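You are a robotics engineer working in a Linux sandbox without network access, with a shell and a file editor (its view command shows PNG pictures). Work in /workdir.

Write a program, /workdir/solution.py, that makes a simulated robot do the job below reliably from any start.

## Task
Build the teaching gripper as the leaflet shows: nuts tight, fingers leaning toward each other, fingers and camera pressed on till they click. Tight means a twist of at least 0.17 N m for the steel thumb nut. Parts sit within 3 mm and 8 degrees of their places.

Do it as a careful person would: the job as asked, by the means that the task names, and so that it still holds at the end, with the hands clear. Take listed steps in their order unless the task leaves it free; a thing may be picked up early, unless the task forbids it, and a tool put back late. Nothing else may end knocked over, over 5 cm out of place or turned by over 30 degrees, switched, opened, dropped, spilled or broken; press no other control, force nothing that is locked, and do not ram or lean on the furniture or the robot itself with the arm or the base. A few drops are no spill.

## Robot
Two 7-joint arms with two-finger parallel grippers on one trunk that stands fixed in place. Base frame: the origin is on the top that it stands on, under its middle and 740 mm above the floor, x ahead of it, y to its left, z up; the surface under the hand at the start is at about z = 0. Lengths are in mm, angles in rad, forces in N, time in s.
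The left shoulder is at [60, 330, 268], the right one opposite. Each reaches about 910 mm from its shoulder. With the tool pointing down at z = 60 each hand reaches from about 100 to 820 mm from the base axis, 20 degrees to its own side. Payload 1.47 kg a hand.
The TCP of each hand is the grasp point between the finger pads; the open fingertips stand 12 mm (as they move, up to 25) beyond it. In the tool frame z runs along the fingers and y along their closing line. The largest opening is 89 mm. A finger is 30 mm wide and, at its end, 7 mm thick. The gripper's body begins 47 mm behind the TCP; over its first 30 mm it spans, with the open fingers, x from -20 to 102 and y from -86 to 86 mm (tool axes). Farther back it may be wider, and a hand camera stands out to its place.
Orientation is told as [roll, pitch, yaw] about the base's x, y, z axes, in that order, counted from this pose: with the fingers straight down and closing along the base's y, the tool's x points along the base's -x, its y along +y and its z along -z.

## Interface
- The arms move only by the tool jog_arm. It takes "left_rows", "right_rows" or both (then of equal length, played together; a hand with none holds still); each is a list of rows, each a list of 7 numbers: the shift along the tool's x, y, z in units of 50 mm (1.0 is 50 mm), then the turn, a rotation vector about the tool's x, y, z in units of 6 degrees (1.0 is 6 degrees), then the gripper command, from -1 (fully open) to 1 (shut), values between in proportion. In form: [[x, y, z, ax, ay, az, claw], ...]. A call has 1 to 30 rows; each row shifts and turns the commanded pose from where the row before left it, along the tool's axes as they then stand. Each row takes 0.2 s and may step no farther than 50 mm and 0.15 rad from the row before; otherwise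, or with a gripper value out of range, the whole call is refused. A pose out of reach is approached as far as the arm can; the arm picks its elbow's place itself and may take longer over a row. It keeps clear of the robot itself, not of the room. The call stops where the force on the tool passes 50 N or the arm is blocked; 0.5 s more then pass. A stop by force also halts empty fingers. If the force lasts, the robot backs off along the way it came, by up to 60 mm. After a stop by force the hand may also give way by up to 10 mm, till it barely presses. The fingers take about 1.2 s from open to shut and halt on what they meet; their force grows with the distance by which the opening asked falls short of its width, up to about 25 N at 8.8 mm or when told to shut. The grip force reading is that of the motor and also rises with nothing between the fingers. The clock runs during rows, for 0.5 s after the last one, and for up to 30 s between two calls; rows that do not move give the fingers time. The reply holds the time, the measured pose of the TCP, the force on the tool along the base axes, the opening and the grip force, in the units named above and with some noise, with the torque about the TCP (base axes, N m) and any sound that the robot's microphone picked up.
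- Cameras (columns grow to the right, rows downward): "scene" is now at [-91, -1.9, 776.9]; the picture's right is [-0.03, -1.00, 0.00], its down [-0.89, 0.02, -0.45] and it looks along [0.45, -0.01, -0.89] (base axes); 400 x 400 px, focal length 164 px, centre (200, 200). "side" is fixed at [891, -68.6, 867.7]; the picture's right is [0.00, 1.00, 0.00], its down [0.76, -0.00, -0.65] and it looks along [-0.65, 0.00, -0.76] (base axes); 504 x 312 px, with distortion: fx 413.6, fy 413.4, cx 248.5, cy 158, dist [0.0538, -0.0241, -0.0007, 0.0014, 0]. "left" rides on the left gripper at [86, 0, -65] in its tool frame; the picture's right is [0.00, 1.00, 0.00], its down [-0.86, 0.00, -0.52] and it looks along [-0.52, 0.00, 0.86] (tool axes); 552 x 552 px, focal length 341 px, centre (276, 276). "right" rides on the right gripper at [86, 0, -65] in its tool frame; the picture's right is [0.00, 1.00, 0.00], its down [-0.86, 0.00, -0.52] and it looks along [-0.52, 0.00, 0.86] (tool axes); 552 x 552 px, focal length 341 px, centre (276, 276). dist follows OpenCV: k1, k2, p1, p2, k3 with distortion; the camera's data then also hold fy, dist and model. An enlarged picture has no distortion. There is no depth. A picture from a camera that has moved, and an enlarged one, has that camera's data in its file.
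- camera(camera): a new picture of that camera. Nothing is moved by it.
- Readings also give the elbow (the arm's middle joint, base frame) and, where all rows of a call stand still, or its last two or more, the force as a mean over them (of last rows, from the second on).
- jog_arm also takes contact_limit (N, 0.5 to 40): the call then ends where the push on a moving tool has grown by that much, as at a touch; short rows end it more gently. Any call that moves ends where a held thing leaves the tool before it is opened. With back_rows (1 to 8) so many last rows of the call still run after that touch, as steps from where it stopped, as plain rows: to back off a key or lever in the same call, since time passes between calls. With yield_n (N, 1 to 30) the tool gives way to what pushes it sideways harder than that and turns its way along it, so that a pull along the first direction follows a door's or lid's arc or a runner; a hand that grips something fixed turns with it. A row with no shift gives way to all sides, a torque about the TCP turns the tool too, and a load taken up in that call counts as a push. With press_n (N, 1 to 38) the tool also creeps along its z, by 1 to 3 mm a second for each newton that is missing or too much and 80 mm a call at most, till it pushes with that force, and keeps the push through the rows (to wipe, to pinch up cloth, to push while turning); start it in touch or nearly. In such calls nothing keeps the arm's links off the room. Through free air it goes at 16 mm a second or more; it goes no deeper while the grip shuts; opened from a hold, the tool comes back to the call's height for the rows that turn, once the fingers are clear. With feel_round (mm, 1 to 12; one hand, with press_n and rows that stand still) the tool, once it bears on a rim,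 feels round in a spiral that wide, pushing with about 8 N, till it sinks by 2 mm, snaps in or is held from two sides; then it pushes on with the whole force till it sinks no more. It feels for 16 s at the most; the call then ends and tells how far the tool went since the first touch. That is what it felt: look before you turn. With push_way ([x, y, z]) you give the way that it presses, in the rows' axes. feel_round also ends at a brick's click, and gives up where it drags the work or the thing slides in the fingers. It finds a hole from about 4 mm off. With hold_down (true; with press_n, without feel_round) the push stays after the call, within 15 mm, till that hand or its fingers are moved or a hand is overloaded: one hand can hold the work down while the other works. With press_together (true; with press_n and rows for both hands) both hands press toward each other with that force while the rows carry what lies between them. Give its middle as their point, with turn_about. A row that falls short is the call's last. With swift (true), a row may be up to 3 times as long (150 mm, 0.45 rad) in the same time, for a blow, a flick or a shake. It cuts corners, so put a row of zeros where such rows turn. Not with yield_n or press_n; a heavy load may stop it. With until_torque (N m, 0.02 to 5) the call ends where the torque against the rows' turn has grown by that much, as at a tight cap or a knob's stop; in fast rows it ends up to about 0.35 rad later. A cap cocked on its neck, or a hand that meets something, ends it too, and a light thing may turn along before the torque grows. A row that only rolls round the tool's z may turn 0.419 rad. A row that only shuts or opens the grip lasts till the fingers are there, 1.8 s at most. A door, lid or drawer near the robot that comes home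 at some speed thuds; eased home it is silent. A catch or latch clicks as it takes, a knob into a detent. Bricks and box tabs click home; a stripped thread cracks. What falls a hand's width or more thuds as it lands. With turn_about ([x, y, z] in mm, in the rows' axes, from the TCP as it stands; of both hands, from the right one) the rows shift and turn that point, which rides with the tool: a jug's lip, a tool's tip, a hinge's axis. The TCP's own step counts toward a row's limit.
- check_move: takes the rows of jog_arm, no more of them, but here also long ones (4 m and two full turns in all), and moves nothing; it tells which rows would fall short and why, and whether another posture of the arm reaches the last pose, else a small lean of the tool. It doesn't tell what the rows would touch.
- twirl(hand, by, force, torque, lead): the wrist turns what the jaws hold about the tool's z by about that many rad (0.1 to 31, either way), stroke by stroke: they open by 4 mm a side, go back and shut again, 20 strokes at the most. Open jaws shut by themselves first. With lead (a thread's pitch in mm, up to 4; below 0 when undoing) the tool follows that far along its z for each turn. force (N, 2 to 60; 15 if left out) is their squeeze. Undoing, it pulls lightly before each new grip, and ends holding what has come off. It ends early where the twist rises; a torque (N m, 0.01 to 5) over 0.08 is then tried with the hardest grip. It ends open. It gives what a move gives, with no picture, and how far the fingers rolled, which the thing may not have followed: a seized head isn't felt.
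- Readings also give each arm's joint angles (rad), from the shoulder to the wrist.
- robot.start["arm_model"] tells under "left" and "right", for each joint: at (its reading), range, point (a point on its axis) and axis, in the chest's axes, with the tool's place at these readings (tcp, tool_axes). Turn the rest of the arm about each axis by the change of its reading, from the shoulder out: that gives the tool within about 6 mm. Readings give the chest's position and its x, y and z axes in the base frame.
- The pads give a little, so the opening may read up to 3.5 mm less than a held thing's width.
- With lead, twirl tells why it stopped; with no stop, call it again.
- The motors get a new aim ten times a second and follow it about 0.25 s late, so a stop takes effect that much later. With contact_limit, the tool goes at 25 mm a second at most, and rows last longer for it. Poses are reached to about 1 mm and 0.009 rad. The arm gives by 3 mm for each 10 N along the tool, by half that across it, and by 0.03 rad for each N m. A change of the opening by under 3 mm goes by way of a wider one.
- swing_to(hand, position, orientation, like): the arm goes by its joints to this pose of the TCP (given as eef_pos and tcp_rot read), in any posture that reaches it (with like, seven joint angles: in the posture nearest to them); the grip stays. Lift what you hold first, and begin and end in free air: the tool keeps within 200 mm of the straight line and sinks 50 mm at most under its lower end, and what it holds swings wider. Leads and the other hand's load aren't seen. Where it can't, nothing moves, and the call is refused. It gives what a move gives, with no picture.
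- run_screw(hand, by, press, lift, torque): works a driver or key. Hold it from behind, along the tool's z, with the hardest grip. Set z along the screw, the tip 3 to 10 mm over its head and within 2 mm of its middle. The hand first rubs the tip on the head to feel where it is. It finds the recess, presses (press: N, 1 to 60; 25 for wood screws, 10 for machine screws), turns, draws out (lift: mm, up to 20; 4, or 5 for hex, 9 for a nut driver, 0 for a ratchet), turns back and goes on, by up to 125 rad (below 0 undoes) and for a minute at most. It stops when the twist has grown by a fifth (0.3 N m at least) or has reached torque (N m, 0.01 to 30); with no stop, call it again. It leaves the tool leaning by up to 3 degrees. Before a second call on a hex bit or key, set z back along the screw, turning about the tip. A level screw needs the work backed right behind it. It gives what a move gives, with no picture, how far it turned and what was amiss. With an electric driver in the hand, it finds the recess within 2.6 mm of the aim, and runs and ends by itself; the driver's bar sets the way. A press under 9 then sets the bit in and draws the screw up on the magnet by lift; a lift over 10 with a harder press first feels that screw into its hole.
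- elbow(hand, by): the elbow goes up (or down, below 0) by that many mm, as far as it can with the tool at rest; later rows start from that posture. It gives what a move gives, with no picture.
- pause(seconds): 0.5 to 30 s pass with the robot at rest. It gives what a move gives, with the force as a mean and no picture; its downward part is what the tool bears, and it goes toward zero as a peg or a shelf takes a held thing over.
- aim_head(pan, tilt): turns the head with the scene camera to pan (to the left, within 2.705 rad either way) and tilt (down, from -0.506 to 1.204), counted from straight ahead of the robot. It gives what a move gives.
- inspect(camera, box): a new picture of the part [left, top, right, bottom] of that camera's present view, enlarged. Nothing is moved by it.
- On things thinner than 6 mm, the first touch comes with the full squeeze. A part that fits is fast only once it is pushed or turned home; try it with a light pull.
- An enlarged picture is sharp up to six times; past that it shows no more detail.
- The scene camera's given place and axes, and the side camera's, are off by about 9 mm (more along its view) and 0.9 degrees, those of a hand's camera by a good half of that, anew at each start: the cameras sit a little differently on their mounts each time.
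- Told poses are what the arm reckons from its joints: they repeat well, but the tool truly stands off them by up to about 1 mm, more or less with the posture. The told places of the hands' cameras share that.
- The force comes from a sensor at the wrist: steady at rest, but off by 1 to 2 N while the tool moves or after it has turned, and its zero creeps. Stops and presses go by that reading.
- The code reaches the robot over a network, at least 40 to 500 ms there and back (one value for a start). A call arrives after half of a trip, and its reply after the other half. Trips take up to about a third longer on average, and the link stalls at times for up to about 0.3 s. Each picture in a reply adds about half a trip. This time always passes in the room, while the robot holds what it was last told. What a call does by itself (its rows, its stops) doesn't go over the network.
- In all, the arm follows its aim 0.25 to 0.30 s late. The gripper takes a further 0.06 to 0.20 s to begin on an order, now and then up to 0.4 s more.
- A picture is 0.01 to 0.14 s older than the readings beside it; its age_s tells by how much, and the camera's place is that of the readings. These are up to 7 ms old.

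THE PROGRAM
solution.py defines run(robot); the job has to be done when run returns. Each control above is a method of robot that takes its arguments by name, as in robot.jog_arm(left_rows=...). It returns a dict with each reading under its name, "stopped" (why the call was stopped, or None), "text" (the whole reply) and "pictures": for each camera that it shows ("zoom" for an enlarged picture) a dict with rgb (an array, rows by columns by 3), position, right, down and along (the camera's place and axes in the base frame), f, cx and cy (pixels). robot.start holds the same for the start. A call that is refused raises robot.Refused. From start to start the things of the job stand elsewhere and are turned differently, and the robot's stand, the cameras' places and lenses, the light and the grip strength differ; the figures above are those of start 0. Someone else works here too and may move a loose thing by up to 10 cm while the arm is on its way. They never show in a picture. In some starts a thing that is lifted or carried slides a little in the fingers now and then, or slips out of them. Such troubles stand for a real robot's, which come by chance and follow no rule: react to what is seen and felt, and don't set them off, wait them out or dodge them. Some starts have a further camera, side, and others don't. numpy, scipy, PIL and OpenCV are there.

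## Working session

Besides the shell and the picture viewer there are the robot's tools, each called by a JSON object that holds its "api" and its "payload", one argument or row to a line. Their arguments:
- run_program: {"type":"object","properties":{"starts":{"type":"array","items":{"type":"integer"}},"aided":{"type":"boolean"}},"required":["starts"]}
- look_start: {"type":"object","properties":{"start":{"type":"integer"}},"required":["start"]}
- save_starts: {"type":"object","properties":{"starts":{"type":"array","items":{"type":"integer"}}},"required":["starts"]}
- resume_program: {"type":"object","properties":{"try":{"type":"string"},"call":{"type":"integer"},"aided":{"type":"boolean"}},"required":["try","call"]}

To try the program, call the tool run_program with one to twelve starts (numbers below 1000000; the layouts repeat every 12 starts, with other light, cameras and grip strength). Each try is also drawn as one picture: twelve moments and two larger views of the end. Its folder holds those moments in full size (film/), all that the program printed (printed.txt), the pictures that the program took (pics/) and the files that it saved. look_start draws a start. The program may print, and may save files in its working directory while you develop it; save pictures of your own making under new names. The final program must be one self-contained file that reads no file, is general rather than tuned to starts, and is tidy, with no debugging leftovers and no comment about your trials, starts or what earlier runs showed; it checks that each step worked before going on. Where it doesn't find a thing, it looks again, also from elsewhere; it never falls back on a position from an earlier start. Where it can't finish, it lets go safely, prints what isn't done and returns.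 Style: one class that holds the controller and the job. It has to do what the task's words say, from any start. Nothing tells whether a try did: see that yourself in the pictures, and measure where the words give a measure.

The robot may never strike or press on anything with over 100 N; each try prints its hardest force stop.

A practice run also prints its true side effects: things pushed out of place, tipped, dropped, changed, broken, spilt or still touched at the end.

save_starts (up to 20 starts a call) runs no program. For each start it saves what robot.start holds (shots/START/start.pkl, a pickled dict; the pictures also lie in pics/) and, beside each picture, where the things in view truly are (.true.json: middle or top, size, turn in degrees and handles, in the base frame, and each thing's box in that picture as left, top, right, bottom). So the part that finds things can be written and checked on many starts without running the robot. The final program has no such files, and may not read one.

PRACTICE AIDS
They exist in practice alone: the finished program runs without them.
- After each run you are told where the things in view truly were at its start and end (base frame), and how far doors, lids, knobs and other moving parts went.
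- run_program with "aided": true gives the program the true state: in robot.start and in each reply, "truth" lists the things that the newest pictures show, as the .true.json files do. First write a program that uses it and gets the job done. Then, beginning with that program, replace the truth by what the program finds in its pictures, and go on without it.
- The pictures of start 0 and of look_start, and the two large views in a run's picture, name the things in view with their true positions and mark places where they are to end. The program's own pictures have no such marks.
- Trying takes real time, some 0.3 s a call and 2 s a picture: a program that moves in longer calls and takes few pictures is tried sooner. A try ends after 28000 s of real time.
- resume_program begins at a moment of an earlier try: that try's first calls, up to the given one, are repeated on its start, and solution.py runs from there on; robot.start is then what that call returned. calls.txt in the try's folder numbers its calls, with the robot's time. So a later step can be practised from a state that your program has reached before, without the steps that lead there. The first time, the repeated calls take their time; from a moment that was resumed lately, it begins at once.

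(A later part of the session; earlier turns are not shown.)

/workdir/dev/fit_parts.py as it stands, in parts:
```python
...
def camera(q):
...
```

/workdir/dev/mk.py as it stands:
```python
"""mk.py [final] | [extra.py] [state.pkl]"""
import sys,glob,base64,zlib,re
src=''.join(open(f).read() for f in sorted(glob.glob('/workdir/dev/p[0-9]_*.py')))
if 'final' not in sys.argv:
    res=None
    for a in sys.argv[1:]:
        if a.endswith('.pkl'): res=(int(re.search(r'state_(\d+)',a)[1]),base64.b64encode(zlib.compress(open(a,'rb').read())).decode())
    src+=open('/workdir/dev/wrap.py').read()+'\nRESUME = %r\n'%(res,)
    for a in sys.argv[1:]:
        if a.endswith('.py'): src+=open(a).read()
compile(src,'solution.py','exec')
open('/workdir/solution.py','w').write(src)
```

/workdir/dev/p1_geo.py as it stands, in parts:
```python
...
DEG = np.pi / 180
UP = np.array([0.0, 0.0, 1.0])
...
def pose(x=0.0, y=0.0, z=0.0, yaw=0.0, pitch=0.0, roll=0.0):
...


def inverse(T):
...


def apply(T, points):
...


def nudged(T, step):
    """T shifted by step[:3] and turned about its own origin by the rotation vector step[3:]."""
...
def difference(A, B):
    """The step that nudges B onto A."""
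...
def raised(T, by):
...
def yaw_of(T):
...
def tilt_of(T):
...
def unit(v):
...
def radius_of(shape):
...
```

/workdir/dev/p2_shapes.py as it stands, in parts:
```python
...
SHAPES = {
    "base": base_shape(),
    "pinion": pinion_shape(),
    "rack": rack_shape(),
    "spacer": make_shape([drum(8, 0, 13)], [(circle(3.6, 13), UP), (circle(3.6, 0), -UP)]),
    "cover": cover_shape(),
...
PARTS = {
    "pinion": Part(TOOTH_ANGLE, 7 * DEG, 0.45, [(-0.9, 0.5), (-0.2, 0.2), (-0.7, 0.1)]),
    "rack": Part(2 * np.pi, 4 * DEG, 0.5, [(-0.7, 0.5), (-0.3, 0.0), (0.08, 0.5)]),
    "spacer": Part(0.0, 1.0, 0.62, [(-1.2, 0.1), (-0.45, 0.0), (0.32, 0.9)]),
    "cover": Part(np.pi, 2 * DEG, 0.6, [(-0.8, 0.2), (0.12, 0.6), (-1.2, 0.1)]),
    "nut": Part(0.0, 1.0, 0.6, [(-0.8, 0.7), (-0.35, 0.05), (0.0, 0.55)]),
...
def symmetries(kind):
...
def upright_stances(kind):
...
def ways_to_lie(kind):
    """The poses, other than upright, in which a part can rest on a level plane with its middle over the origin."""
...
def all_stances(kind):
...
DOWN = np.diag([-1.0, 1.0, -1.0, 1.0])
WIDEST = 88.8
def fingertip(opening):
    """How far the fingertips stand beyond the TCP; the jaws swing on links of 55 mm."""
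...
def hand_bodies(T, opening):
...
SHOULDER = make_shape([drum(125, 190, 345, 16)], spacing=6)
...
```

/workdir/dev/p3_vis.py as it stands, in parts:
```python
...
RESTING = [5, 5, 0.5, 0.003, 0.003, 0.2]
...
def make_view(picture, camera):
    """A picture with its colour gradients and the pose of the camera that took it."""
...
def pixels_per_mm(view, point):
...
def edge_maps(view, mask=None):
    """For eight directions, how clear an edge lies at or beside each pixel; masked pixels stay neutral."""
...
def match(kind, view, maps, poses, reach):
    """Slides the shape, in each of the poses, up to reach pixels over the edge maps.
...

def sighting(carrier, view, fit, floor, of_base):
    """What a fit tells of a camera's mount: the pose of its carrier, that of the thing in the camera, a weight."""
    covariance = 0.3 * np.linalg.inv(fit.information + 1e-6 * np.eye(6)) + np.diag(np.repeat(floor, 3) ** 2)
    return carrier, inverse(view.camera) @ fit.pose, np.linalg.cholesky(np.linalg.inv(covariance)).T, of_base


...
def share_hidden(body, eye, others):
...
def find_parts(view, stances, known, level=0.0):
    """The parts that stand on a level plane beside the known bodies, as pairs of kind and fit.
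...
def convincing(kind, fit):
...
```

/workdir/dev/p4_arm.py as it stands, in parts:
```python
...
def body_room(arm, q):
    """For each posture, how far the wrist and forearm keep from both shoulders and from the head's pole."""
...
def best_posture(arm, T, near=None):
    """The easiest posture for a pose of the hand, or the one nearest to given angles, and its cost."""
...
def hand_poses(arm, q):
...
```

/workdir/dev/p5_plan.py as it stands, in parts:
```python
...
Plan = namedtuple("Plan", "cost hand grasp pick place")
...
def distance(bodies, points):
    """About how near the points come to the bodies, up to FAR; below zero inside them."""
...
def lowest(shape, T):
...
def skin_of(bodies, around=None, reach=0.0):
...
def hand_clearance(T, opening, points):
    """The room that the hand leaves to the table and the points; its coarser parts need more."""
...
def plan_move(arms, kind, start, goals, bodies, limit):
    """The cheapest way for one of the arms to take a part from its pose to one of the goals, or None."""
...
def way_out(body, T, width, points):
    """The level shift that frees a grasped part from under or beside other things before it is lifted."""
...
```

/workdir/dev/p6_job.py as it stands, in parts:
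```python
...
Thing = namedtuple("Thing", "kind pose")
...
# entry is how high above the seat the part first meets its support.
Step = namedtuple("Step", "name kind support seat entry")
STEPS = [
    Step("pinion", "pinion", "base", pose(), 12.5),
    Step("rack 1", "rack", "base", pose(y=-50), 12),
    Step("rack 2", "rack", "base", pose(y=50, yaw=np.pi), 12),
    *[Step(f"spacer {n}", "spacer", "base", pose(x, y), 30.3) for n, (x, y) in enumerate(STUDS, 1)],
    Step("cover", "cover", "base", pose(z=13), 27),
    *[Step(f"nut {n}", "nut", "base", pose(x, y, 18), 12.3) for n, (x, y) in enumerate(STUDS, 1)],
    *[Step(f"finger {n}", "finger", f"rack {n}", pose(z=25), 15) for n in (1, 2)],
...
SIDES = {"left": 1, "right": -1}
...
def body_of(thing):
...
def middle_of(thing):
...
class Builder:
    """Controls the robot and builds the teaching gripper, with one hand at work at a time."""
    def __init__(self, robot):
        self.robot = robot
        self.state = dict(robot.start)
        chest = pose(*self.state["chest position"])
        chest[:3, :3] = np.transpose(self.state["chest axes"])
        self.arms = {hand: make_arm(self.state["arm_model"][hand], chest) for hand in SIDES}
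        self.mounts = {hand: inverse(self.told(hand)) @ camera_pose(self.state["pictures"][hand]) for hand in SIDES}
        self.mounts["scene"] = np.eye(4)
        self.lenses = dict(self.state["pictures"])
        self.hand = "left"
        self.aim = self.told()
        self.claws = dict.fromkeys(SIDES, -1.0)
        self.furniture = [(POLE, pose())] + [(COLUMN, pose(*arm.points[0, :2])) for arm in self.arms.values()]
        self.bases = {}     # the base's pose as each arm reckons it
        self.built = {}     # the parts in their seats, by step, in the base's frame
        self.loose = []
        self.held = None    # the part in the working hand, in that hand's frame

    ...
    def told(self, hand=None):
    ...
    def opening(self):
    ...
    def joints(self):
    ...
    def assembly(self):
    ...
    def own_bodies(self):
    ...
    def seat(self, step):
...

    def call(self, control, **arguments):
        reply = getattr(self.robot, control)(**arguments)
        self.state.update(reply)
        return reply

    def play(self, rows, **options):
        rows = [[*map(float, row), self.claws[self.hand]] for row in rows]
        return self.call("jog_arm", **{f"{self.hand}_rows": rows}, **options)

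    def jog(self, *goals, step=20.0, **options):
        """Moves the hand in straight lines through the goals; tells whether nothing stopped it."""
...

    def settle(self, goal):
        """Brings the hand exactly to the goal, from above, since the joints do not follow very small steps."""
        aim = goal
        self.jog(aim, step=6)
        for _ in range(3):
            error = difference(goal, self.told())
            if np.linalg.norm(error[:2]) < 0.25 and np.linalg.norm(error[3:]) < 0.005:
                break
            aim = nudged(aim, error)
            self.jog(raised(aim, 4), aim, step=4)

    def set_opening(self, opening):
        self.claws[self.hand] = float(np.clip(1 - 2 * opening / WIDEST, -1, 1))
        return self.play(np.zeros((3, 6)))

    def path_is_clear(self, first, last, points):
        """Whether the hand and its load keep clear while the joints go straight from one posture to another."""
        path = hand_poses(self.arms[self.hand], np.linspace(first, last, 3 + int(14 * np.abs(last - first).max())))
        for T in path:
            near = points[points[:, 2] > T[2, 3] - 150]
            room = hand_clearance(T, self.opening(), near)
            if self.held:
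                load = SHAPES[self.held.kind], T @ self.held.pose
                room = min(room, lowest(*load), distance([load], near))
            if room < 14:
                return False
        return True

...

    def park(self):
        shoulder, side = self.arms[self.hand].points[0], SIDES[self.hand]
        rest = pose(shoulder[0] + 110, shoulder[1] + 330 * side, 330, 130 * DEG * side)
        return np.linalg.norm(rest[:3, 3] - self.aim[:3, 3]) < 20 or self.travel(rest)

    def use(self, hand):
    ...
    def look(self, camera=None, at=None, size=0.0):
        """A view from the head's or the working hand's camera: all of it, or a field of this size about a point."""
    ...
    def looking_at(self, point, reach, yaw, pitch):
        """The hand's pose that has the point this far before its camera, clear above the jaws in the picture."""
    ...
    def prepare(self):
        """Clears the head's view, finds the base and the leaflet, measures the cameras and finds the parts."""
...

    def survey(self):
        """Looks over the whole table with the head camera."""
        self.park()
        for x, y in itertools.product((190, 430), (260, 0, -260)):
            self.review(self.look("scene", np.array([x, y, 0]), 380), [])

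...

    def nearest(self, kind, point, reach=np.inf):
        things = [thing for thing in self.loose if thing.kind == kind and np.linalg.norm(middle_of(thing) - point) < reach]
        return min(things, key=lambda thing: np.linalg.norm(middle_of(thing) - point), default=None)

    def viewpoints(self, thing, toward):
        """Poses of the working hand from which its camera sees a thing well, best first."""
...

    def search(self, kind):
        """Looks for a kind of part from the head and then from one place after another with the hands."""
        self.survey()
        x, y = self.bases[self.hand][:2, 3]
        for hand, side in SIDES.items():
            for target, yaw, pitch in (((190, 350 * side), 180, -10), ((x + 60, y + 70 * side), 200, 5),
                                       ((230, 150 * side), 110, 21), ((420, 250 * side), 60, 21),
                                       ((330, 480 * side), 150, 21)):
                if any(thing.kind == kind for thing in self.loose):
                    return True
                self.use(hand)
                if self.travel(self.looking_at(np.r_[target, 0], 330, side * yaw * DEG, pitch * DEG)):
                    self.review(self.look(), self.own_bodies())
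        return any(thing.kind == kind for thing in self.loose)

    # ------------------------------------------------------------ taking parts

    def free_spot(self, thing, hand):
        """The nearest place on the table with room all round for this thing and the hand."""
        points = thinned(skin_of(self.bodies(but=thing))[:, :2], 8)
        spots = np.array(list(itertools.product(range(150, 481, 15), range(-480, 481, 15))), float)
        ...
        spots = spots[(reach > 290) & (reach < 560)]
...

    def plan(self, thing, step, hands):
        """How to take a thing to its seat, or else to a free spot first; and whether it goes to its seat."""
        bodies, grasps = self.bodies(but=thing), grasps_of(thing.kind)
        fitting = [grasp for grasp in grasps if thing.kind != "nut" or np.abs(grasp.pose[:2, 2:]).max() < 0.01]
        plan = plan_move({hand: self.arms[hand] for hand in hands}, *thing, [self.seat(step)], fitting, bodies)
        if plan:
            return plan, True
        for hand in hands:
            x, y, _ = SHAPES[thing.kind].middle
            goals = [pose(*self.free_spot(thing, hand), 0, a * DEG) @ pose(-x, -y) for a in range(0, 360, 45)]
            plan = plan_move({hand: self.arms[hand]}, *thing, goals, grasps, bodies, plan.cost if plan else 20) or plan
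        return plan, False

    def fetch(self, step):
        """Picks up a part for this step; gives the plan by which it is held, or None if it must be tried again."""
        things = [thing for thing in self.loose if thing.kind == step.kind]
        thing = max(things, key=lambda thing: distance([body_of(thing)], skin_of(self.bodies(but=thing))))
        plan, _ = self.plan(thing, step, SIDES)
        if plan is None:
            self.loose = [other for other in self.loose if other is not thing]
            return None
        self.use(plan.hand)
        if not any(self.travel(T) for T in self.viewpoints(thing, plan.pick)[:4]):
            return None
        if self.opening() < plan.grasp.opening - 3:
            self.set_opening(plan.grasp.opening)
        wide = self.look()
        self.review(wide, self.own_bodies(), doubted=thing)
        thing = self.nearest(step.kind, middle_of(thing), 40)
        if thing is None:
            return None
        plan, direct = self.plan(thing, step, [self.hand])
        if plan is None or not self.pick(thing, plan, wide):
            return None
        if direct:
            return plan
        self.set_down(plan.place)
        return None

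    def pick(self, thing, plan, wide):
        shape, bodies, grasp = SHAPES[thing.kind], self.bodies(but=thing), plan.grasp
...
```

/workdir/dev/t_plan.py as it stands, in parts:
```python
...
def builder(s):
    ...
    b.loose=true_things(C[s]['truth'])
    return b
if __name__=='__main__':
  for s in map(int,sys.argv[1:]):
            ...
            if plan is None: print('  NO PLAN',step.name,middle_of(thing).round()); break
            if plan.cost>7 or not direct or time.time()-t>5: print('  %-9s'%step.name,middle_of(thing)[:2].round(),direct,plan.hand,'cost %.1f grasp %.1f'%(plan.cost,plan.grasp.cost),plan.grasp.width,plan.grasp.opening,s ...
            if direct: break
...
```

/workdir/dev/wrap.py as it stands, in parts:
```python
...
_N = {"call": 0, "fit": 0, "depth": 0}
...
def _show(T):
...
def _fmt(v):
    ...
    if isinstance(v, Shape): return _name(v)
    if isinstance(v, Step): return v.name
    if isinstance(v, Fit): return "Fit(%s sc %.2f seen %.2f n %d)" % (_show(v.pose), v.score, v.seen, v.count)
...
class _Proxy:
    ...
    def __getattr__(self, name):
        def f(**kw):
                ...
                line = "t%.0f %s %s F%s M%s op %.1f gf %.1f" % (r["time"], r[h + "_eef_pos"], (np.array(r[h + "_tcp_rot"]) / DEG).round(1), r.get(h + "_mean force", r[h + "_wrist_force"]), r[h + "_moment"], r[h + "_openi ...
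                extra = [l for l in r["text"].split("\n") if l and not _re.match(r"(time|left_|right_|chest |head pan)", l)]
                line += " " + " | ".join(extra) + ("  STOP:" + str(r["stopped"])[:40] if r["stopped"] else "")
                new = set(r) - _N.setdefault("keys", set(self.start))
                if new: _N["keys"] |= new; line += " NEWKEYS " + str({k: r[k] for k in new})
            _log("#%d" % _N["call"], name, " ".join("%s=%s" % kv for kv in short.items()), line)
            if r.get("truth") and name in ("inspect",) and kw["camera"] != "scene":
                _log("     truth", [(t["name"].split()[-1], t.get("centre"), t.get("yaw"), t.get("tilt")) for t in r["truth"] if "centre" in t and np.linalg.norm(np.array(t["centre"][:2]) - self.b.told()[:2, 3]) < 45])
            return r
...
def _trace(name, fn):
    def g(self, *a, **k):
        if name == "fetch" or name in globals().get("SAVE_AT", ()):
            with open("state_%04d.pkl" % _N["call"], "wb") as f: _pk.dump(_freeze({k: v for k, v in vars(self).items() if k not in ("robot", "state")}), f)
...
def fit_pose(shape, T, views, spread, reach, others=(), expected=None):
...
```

```bash
cd /workdir/dev; python - <<'E'
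s=open('p6_job.py').read()
def between(a,b,new):
    global s
    i=s.index(a); j=s.index(b,i) if b else len(s)
    s=s[:i]+new+s[j:]
between('    def call(self','    def play(','''    def call(self, control, **arguments):
        reply = getattr(self.robot, control)(**arguments)
        self.state.update(reply)
        self.heard += str(reply.get("heard", ""))
        return reply

''')
s=s.replace('''        self.held = None    # the part''','''        self.heard = ""
        self.held = None    # the part''')
between('    def settle(','    def set_opening(','''    def settle(self, goal):
        """Brings the hand close to the goal, anew from above, since the joints do not follow very small steps."""
        self.jog(goal, step=6)
        for _ in range(3):
            error = difference(goal, self.told())
            if np.linalg.norm(error[:2]) < 0.35 or np.linalg.norm(error[:3]) > 4:
                break
            aim = nudged(self.aim, error * [0.7, 0.7, 0, 0, 0, 0.7])
            self.jog(raised(aim, 4), aim, step=4)

''')
between('    def path_is_clear(','    def park(','''    def room_along(self, path, points):
        """The least room that the hand and its load leave at these poses."""
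        rooms = []
        for T in path:
            near = points[points[:, 2] > T[2, 3] - 150]
            rooms.append(hand_clearance(T, self.opening(), near))
            if self.held:
                load = SHAPES[self.held.kind], T @ self.held.pose
                rooms += [lowest(*load), distance([load], near)]
        return min(rooms)

    def way_up(self, T, posture, height, points):
        """A pose in free air, at this height and well clear of the robot, that lies in a clear line from T."""
        arm, rise = self.arms[self.hand], max(height - T[2, 3], 0)
        for ahead in (0, 30, 60, 100):
            free = pose(ahead, 0, rise) @ T
            q = best_posture(arm, free, posture)[0]
            line = [pose(ahead * share, 0, rise * share) @ T for share in np.linspace(0, 1, 8)]
            if (q is not None and body_room(arm, q)[0] > 38
                    and self.room_along(line, points) >= min(5, self.room_along([T], points) - 1)):
                return free, q
        return None, None

    def swing(self, goal, posture):
        try:
            reply = self.call("swing_to", hand=self.hand, position=goal[:3, 3].tolist(), like=posture.tolist(),
                              orientation=Rotation.from_matrix(goal[:3, :3]).as_euler("xyz").tolist())
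        except self.robot.Refused:
            return False
        self.aim = self.told() if reply["stopped"] else goal
        return not reply["stopped"]

    def is_at(self, goal, within=4.0):
        return np.linalg.norm(difference(goal, self.told()) * np.repeat([1, 60], 3)) < within

    def travel(self, goal, toward=None):
        """Takes the hand over all obstacles to the goal, in a posture that suits the pose it goes toward next."""
        arm, points = self.arms[self.hand], skin_of(self.bodies())
        toward = goal if toward is None else toward
        wanted, low, refusals = best_posture(arm, toward)[0], min(self.aim[2, 3], goal[2, 3]), 0
        for height in np.arange(low, max(low + 1, 420), 20) if wanted is not None else ():
            start, first = self.way_up(self.aim, self.joints(), height + 60 * refusals, points)
            end, last = self.way_up(goal, wanted, height + 60 * refusals, points)
            if start is None or end is None:
                continue
            path = hand_poses(arm, np.linspace(first, last, 3 + int(14 * np.abs(last - first).max())))
            if self.room_along(path, points) < 14:
                continue
            if not (self.is_at(start) or self.jog(start)):
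                return False
            if self.swing(end, last):
                if self.is_at(goal) or (self.jog(goal) and self.is_at(goal)):
                    return True
                break
            refusals += 1
            if refusals == 3 or not self.is_at(start):
                break
        if not self.lost_load():
            arm.barred.append(toward)
        return False

''')
between('    def survey(','    def nearest(','''    def survey(self, fallen=None):
        """Looks over the whole table with the head camera."""
        self.park()
        for x, y in itertools.product((190, 430), (260, 0, -260)):
            self.review(self.look("scene", np.array([x, y, 0]), 380), [], fallen=fallen)

    def review(self, view, jaws, doubted=None, fallen=None):
        """Brings the loose things up to date with a view: moves, drops and adds them.

        A doubted thing has to be found afresh; parts of the fallen kind are also sought lying down.
        """
        fixed = self.furniture + [body_of(thing) for thing in self.assembly().values()] + jaws
        shoulders = [(SHOULDER, pose(*arm.points[0, :2])) for arm in self.arms.values()]
        kept, eye = [], view.camera[:3, 3]
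        for thing in self.others(doubted):
            fit = fit_pose(*body_of(thing), [view], RESTING, 3, self.bodies(but=thing) + jaws)
            plain = (fit.seen > 0.7 and unit(eye - middle_of(thing))[2] > 0.65
                     and share_hidden(body_of(thing), eye, shoulders) < 0.1)
            if not plain:
                kept.append(thing)
            elif convincing(thing.kind, fit):
                kept.append(Thing(thing.kind, fit.pose))
        kinds = {step.kind for step in STEPS if step.name not in self.built}
        stances = {kind: all_stances(kind) if kind == fallen else upright_stances(kind) for kind in kinds}
        found = find_parts(view, stances, fixed + list(map(body_of, kept)))
        self.loose = kept + [Thing(kind, fit.pose) for kind, fit in found]

    def others(self, thing):
        return [other for other in self.loose if other is not thing]

    def missing(self, kind):
        """How many parts of this kind are neither built in nor known to lie about."""
        return (sum(step.kind == kind and step.name not in self.built for step in STEPS)
                - sum(thing.kind == kind for thing in self.loose))

''')
between('    def search(','    # ------------------------------------------------------------ taking','''    def search(self, kind, near=None):
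        """Looks for a missing part where it was last, from the head, and then from one place after another."""
        missing = self.missing(kind)
        for yaw in (110, 200, 20) if near is not None else ():
            if self.travel(self.looking_at(np.r_[near[:2], 0], 300, SIDES[self.hand] * yaw * DEG, 21 * DEG)):
                self.review(self.look(), self.own_bodies(), fallen=kind)
                if self.missing(kind) < missing:
                    return True
        self.survey(kind)
        x, y = self.bases[self.hand][:2, 3]
        for hand, side in SIDES.items():
            for target, yaw, pitch in (((190, 350 * side), 180, -10), ((x + 60, y + 70 * side), 200, 5),
                                       ((230, 150 * side), 110, 21), ((420, 250 * side), 60, 21),
                                       ((330, 480 * side), 150, 21)):
                if self.missing(kind) < missing:
                    return True
                self.use(hand)
                if self.travel(self.looking_at(np.r_[target, 0], 330, side * yaw * DEG, pitch * DEG)):
                    self.review(self.look(), self.own_bodies(), fallen=kind)
        return self.missing(kind) < missing

''')
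between('    def plan(',None,'''    def plan(self, thing, step, hands):
        """How to take a thing to its seat, or else to a free spot first; and whether it goes to its seat."""
        bodies, arms = self.bodies(but=thing), {hand: self.arms[hand] for hand in hands}
        plan = plan_move(arms, *thing, [self.seat(step)], bodies, 14)
        if plan:
            return plan, True
        upright = pose(*-SHAPES[thing.kind].middle[:2])
        for stances in ([upright], [T for T in ways_to_lie(thing.kind) if T[2, 2] > thing.pose[2, 2] + 0.2]):
            for hand in hands if stances else ():
                goals = [pose(*self.free_spot(thing, hand), 0, a * DEG) @ T for a in range(0, 360, 60) for T in stances]
                plan = plan_move({hand: arms[hand]}, *thing, goals, bodies, plan.cost if plan else 20) or plan
            if plan:
                break
        return plan, False

    def fetch(self, step):
        """Picks up a part for this step; gives the plan by which it is held, or None if it must be tried again."""
        things = [thing for thing in self.loose if thing.kind == step.kind]
        thing = max(things, key=lambda thing: distance([body_of(thing)], skin_of(self.bodies(but=thing))))
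        plan, _ = self.plan(thing, step, SIDES)
        if plan is None:
            self.loose = self.others(thing)
            return None
        self.use(plan.hand)
        if not any(self.travel(T) for T in self.viewpoints(thing, plan.pick)[:4]):
            self.arms[self.hand].barred.append(plan.pick)
            return None
        wide, was = self.look(), middle_of(thing)
        self.review(wide, self.own_bodies(), thing, thing.kind if tilt_of(thing.pose) > 0.2 else None)
        thing = self.nearest(step.kind, was, 40)
        if thing is None:
            if self.missing(step.kind) > 0:
                self.search(step.kind, was)
            return None
        plan, direct = self.plan(thing, step, [self.hand])
        if plan is None or not self.pick(thing, plan, wide):
            return None
        if direct:
            return plan
        self.set_down(plan.place)
        return None

    def pick(self, thing, plan, wide):
        shape, bodies, grasp = SHAPES[thing.kind], self.bodies(but=thing), plan.grasp
        in_hand = inverse(plan.pick) @ thing.pose
        back = pose(z=max(55, apply(in_hand, shape.corners)[:, 2].max() + 45))
        if not self.travel(plan.pick @ back, plan.pick):
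            return False
        if abs(self.opening() - grasp.opening) > 1:
            self.set_opening(grasp.opening)
        close = self.look(at=middle_of(thing), size=2 * radius_of(shape) + 50)
        check = fit_pose(shape, thing.pose, [close], RESTING, 2, bodies + self.own_bodies())
        if check.seen > 0.4 and check.score < PARTS[thing.kind].score - 0.15:
            return False
        stance = fit_pose(shape, thing.pose, [close, wide], RESTING, 1, bodies + self.own_bodies()).pose
        if not PARTS[thing.kind].symmetry:
            stance = stance @ pose(yaw=yaw_of(inverse(stance) @ thing.pose))
        goal = stance @ inverse(in_hand)
        if not (self.jog(goal @ pose(z=back[2, 3] - 15)) and self.jog(goal, step=5, contact_limit=8) and self.is_at(goal)):
            self.arms[self.hand].barred.append(goal)
            self.jog(goal @ back)
            return False
        self.set_opening(0)
        x, _, z = (inverse(self.told()) @ stance - in_hand)[:3, 3]
        self.held, self.width = Thing(thing.kind, pose(x, 0, z) @ in_hand), grasp.width
        if self.lost_load() or self.opening() > grasp.width + 3:
            self.let_go()
            return False
        self.loose = self.others(thing)
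        if thing.kind == "cover" and stance[2, 3] > 8:
            self.furniture.append((SHAPES["stand"], stance))
        shift = way_out((shape, stance), goal, grasp.width, skin_of(bodies, stance[:3, 3], 130))
        free = pose(*(shift + 2 * UP)) @ goal
        if shift.any():
            self.jog(raised(goal, 2), free, step=5)
        self.jog(free, free @ pose(z=60), step=12)
        return self.still_holds()

    def lost_load(self):
        return self.held is not None and self.opening() < self.width - 4

    def still_holds(self):
        """Tells whether the part is still between the jaws, and looks for it at once if it is not."""
        self.play(np.zeros((2, 6)))
        if not self.lost_load():
            return True
        kind, self.held = self.held.kind, None
        self.set_opening(WIDEST)
        self.search(kind, self.told()[:3, 3])
        return False

    def let_go(self):
        self.held = None
        self.set_opening(max(self.opening(), self.width + 8))
        self.jog(self.aim @ pose(z=75), step=15)

    def set_down(self, T):
        """Stands the held part on the table, with the hand at about this pose."""
        if self.travel(raised(T, 40), T):
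            self.jog(raised(T, 15))
        if self.still_holds():
            self.jog(raised(self.aim, T[2, 3] - self.aim[2, 3] - 4), step=2, contact_limit=3)
            self.loose.append(Thing(self.held.kind, self.told() @ self.held.pose))
            self.let_go()

    # ------------------------------------------------------------ fitting parts

    def measure_held(self):
        """Measures how the part sits in the jaws; tells whether it shows there."""
        kind, expected = self.held
        shape = SHAPES[kind]
        view = self.look(at=apply(self.told() @ expected, shape.middle), size=2 * radius_of(shape) + 24)
        view, jaws = view._replace(camera=self.mounts[self.hand]), hand_bodies(np.eye(4), self.opening())
        fit = fit_pose(shape, expected, [view], [0.5, 0.3, 0.5, 0.005, 0.02, 0.01], 1.5, jaws)
        if fit.score < PARTS[kind].score:
            fit = max(fit, slid_fit(kind, expected, view, jaws, self.told()[2, :3]), key=lambda fit: fit.score)
        self.held = Thing(kind, fit.pose)
        return fit.score > 0.3

    def measure_support(self, step):
        """The pose of the step's seat as the working hand sees it from where it stands."""
        support = self.assembly()[step.support]
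        on_base = step.support == "base"
        view = self.look(at=self.seat(step)[:3, 3], size=max(110, 3 * radius_of(SHAPES[step.kind])) if on_base else 70)
        spread = [0.5, 0.5, 0.5, 0.002, 0.002, 0.002] if on_base else [0.8, 1.5, 0.5, 0.005, 0.005, 0.01]
        fit = fit_pose(*body_of(support), [view], spread, 1.5, self.bodies(but=step.support) + self.own_bodies())
        return (fit.pose if fit.score > 0.3 else support.pose) @ step.seat

    def place(self, step, plan):
        """Brings the held part over its seat, lines it up by sight and fits it."""
        turn = min(symmetries(step.kind), key=lambda S: np.linalg.norm(
            difference(self.seat(step) @ S @ inverse(self.held.pose), plan.place)[3:]))
        above = raised(plan.place, step.entry + 22)
        arrived = self.travel(above, plan.place)
        for _ in range(3 * arrived):
            if not self.still_holds():
                return False
            self.measure_held()
            goal = self.measure_support(step) @ turn @ inverse(self.held.pose)
            self.settle(raised(goal, step.entry + 3))
            if self.insert(step, goal):
                return self.finish(step)
            self.jog(raised(self.aim, above[2, 3] - self.aim[2, 3]), step=5)
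        if self.still_holds():
            spot = self.free_spot(Thing(step.kind, self.seat(step)), self.hand)
            self.set_down(pose(*spot, 0, yaw_of(self.seat(step) @ turn)) @ inverse(self.held.pose))
        return False

    def insert(self, step, goal):
        """Lowers the held part into its seat, feeling round where it bears on a rim; tells whether it is home."""
        self.heard = ""
        self.jog(raised(self.aim, -step.entry - 7), step=2, contact_limit=5)
        for _ in range(2):
            if self.told()[2, 3] - goal[2, 3] < step.rest + 2.2 or self.lost_load():
                break
            down = -UP @ (self.aim @ DOWN)[:3, :3]
            self.play(np.zeros((5, 6)), press_n=10, feel_round=3, push_way=down.tolist())
            self.aim = self.told()
        for force in (10, 18, 28) if step.kind in ("finger", "camera", "tip") else ():
            if "snap" in self.heard:
                break
            self.jog(raised(self.aim, -force / 2), step=1, contact_limit=force)
        return self.told()[2, 3] - goal[2, 3] < step.rest + 2.2 and not self.lost_load()

    def tighten(self, step):
        """Screws down the nut that stands on its stud; tells whether the twist rose to the torque asked for."""
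        x, y, z = apply(self.told() @ self.held.pose, [0, 0, 4 + fingertip(self.width)])
        upright = pose(x, y, z, yaw_of(self.told()))
        if not self.is_at(upright, 2.5):
            self.let_go()
            if not (self.travel(raised(upright, 40), upright) and self.jog(upright, step=4, contact_limit=5)):
                return False
        for _ in range(5):
            reply = self.call("twirl", hand=self.hand, by=31, torque=0.3, lead=1.0)
            self.aim = self.told()
            if reply["stopped"]:
                break
        return "torque asked for" in str(reply["stopped"])

    def finish(self, step):
        """Lets go of a seated part and checks by sight that it stays in its seat."""
        seated = self.told() @ self.held.pose
        seated[2, 3] = self.seat(step)[2, 3]
        tight = step.kind != "nut" or self.tighten(step)
        self.let_go()
        view = self.look(at=apply(seated, SHAPES[step.kind].middle), size=2 * radius_of(SHAPES[step.kind]) + 50)
        fit = fit_pose(SHAPES[step.kind], seated, [view], [1, 1, 0.6, 0.004, 0.004, 0.05], 1.5,
                       self.bodies() + self.own_bodies())
        self.built[step.name] = Thing(step.kind, inverse(self.bases[self.hand]) @ self.seat(step))
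        return True

    def do_step(self, step):
        for _ in range(7):
            if not any(thing.kind == step.kind for thing in self.loose) and not self.search(step.kind):
                break
            plan = self.fetch(step)
            if plan and self.place(step, plan):
                return True
        return False

    def build(self):
        if self.prepare():
            for step in STEPS:
                if step.support in self.assembly():
                    self.do_step(step)
        self.park()


def run(robot):
    Builder(robot).build()
''')
s=s.replace('''"name kind support seat entry")''','''"name kind support seat entry rest", defaults=[0.0])''')
s=s.replace('pose(x, y, 18), 12.3)','pose(x, y, 18), 12.3, 6.5)')
s=s.replace('''        self.heard = ""
        self.held = None ''','''        self.heard = ""
        self.width = 0.0    # the held part's width between the jaws
        self.held = None ''')
open('p6_job.py','w').write(s)

s=open('p3_vis.py').read()
s=s.replace('''def sighting(''','''def slid_fit(kind, expected, view, jaws, up):
    """The best fit of a held part that has slid or turned between the jaws; all is given in the hand's frame."""
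    shape, pads = SHAPES[kind], pose(z=-15)
    slides = [np.array([x, 0, 0]) - up * [1, 0, 1] * fall for x in (-6, -3, 0, 3, 6) for fall in range(-4, 15, 2)]
    poses = [pose(*slide) @ pads @ pose(pitch=a * DEG) @ inverse(pads) @ expected
             for slide in slides for a in range(-72, 73, 6)]
    zoom = min(1.0, 2.0 / pixels_per_mm(view, expected[:3, 3]))
    small = make_view({"rgb": cv2.resize(view.rgb, None, fx=zoom, fy=zoom, interpolation=cv2.INTER_AREA),
                       "f": view.f * zoom, "cx": (view.centre[0] + 0.5) * zoom, "cy": (view.centre[1] + 0.5) * zoom},
                      view.camera)
    scores, _ = match(kind, small, edge_maps(small), poses, 0)
    fits = [fit_pose(shape, poses[i], [view], [2, 0.3, 2, 0.01, 0.1, 0.01], 1.5, jaws) for i in np.argsort(-scores)[:12]]
    return max(fits, key=lambda fit: fit.score * min(1.0, fit.seen / 0.3))


def sighting(''')
open('p3_vis.py','w').write(s)
s=open('wrap.py').read()
s=s.replace('''r"(time|left_|right_|chest |head pan)"''','''r"(time|left_|right_|chest |head pan|left joints allow|right joints allow|stopped)"''')
s=s.replace('''str(r["stopped"])[:40]''','''_re.sub(r"; the commanded pose.*|stopped in |\\(\\w+ hand\\)", "", str(r["stopped"])).replace("the force on the tool changed by as much as was asked", "touch")''')
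s=s.replace('''                new = set(r) - _N.setdefault("keys", set(self.start))
                if new: _N["keys"] |= new; line += " NEWKEYS " + str({k: r[k] for k in new})
''','')
s=s.replace('''    if isinstance(v, Step)''','''    if isinstance(v, Plan): return "Plan(%.1f %s g%s w%.0f pick%s place%s)" % (v.cost, v.hand, _show(v.grasp.pose), v.grasp.width, _show(v.pick), _show(v.place))
    if isinstance(v, Step)''')
s=s.replace('path_is_clear','room_along way_up is_at lost_load others missing')
s=s.replace('''if r.get("truth") and name in ("inspect",) and kw["camera"] != "scene":
''','''if r.get("truth"):
                with open("truth.txt", "a") as f: print(_N["call"], [(t["name"], t.get("centre"), t.get("yaw"), t.get("tilt")) for t in r["truth"]], file=f)
            if r.get("truth") and name in ("inspect",) and kw["camera"] != "scene":
''')
s=s.replace('''if name == "fetch" or name in''','''if name in ("do_step", "search") or name in''')
open('wrap.py','w').write(s)
s=open('t_plan.py').read()
s=s.replace('''    return b
''','''    cams={0:(397,94,79),1:(343,214,81),2:(411,84,61),3:(454,89,98),5:(350,159,78),6:(338,191,116),7:(384,107,96),8:(346,8,63),9:(394,99,87),10:(278,155,111),11:(369,204,63)}
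    if s in cams: b.loose.append(Thing('camera',pose(*cams[s][:2],0,cams[s][2]*DEG)))
    return b
''').replace('plan.cost>7','plan.cost>5.5')
open('t_plan.py','w').write(s)
E
(timeout 550 python t_plan.py 0 1 2 3 4 5 > a.txt 2>&1 & timeout 550 python t_plan.py 6 7 8 9 10 11 > b.txt 2>&1; wait); cat a.txt b.txt
```

```text
layout 0 17
  spacer 2  [ 120. -188.] True left cost 5.1 grasp 1.2 16 26 [  30.    0.  -15. -117.] [ -0. -15.  90.] 6.6s
  spacer 3  [ 207. -229.] True left cost 4.9 grasp 1.2 16 26 [  30.    0.  -15. -174.] [  0. -15. -90.] 6.7s
  nut 1     [ 187. -294.] True left cost 4.4 grasp 0.5 24.4 34.4 [  30.    0.  -22. -167.] [ -0. -22. 150.] 6.0s
  nut 2     [ 194. -372.] True right cost 3.9 grasp 0.9 24.4 34.4 [ 32.   0. -30. 165.] [  -0.  -30. -150.] 5.7s
  tip 2     [263.  14.] True left cost 4.3 grasp 0.6 17 27 [ 34.   0. -22.  27.] [ -0. -22. 180.] 7.1s
layout 1 17
  spacer 2  [ 219. -187.] True left cost 4.6 grasp 1.0 16 26 [ 28.   0.   0. 103.] [  0.   0. -91.] 6.1s
  spacer 3  [ 174. -150.] True left cost 4.1 grasp 1.0 16 26 [ 28.   0.   0. 103.] [-0. -0. 89.] 5.9s
  nut 2     [ 180. -257.] True right cost 4.0 grasp 0.9 24.4 34.4 [  32.    0.  -30. -148.] [   0.  -30. -151.] 5.4s
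  nut 4     [ 195. -359.] True right cost 4.0 grasp 0.9 24.4 34.4 [ 32.   0. -30. 165.] [   0.  -30. -151.] 5.7s
layout 2 17
  spacer 3  [ 215. -146.] True left cost 3.6 grasp 1.0 16 26 [ 28.   0.   0. 107.] [-0. -0. 90.] 5.1s
  spacer 4  [ 235. -181.] True left cost 3.7 grasp 0.8 16 26 [ 28.   0.   0. 106.] [ -0.   0. 120.] 5.4s
  nut 1     [ 213. -317.] True right cost 4.1 grasp 0.7 24.4 34.4 [  30.    0.  -30. -166.] [ -0. -30. 135.] 6.2s
  finger 2  [313. 117.] True left cost 4.2 grasp 1.9 20 30 [ 54.   0.   0. -86.] [-0. -0. 90.] 6.4s
layout 3 17
  spacer 2  [ 176. -126.] True left cost 3.7 grasp 1.0 16 26 [ 28.   0.   0. 105.] [  0.   0. -90.] 5.7s
  nut 1     [ 181. -293.] True right cost 4.2 grasp 0.9 24.4 34.4 [  32.    0.  -30. -168.] [   0.  -30. -150.] 6.1s
layout 4 17
  spacer 2  [ 85. -94.] True left cost 4.1 grasp 1.0 16 26 [28.  0.  0. 58.] [  0.   0. -90.] 6.4s
  spacer 3  [ 269. -262.] True left cost 4.1 grasp 1.0 16 26 [28.  0.  0. 98.] [-0. -0. 90.] 5.7s
  spacer 4  [390. -38.] True right cost 8.3 grasp 1.9 16 21 [ 29.   0. -22. 134.] [  0. -22. -45.] 21.6s
  nut 4     [ 140. -239.] True right cost 4.4 grasp 0.9 24.4 34.4 [  32.    0.  -30. -137.] [   0.  -30. -150.] 6.1s
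layout 5 17
  spacer 2  [ 258. -231.] True left cost 4.3 grasp 1.0 16 26 [ 28.   0.   0. 104.] [  0.  -0. -90.] 5.7s
  spacer 3  [ 237. -149.] True left cost 3.6 grasp 1.0 16 26 [ 28.   0.   0. 108.] [-0.  0. 90.] 5.7s
  nut 2     [ 194. -374.] True right cost 4.0 grasp 0.9 24.4 34.4 [ 32.   0. -30. 147.] [   0.  -30. -150.] 5.7s
layout 6 17
  spacer 2  [ 224. -178.] True left cost 4.0 grasp 1.0 16 26 [ 28.   0.   0. 110.] [  0.   0. -90.] 6.1s
  spacer 3  [ 264. -187.] True left cost 3.6 grasp 1.0 16 26 [ 28.   0.   0. 109.] [-0. -0. 90.] 5.1s
  spacer 4  [ 286. -114.] True left cost 3.4 grasp 1.0 16 26 [28.  0.  0. 58.] [ -0.   0. 135.] 6.2s
  nut 3     [ 140. -211.] True left cost 4.4 grasp 0.5 24.4 34.4 [  30.    0.  -22. -148.] [   0.  -22. -150.] 6.2s
  nut 4     [ 124. -159.] True left cost 3.4 grasp 0.5 24.4 34.4 [  31.    0.  -15. -156.] [   0.  -15. -165.] 5.3s
layout 7 17
  spacer 3  [ 283. -149.] True left cost 3.5 grasp 1.0 16 26 [ 28.   0.   0. 111.] [-0. -0. 90.] 6.3s
  nut 3     [ 193. -280.] True right cost 3.9 grasp 0.7 24.4 34.4 [  30.    0.  -30. -159.] [   0.  -30. -135.] 5.4s
  nut 4     [ 149. -348.] True left cost 5.7 grasp 0.9 24.4 34.4 [  32.    0.  -30. -165.] [ -0. -30. 150.] 4.8s
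  camera    [384. 107.] True left cost 5.2 grasp 1.7 24 34 [  30.    0.    0. -174.] [-0. -0. 90.] 8.9s
layout 8 17
  pinion    [295.  75.] True left cost 4.2 grasp 1.3 39.2 49.2 [  29.    0.  -15. -101.] [  0. -15. 154.] 7.1s
  spacer 3  [ 109. -126.] True left cost 4.5 grasp 1.0 16 26 [28.  0.  0. 93.] [ 0.  0. 90.] 5.5s
  spacer 4  [ 159. -266.] True right cost 5.7 grasp 1.3 16 26 [  31.    0.  -30. -152.] [ -0. -30. -90.] 5.5s
  nut 3     [ 222. -339.] True right cost 3.9 grasp 0.5 24.4 34.4 [  30.    0.  -22. -179.] [  -0.  -22. -150.] 5.0s
  camera    [346.   8.] True left cost 7.6 grasp 3.0 24 29 [ 33.   0.   0. 153.] [ 0.  0. 90.] 10.6s
layout 9 17
  spacer 2  [ 185. -147.] True left cost 3.9 grasp 1.0 16 26 [ 28.   0.   0. 103.] [  0.   0. -90.] 5.1s
  nut 3     [ 204. -296.] True right cost 3.8 grasp 0.7 24.4 34.4 [  30.    0.  -30. -170.] [   0.  -30. -135.] 5.6s
  nut 4     [ 191. -343.] True right cost 4.2 grasp 0.9 24.4 34.4 [ 32.   0. -30. 178.] [   0.  -30. -135.] 5.7s
layout 10 17
  spacer 2  [ 255. -227.] True left cost 4.2 grasp 1.0 16 26 [28.  0.  0. 98.] [  0.  -0. -90.] 6.4s
  spacer 3  [392. -80.] True left cost 5.0 grasp 1.2 16 26 [ 30.   0.  15. -20.] [-0. 15. 90.] 13.4s
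  spacer 4  [ 352. -116.] True right cost 5.6 grasp 1.2 16 26 [28.  0.  0. 94.] [   0.    0. -105.] 15.7s
layout 11 17
  spacer 2  [196. -47.] True left cost 3.6 grasp 1.0 16 26 [ 28.   0.   0. 107.] [  0.  -0. -90.] 6.1s
  spacer 3  [ 381. -231.] True right cost 3.2 grasp 1.0 16 26 [  28.    0.    0. -160.] [-0.  0. 90.] 5.6s
  nut 2     [ 180. -333.] True right cost 4.4 grasp 0.9 24.4 34.4 [  32.    0.  -30. -176.] [   0.  -30. -150.] 5.5s
```

```bash
cd /workdir/dev; python mk.py; python -m pyflakes ../solution.py 2>&1 | head
```

```text
python3.13: No module named pyflakes
```

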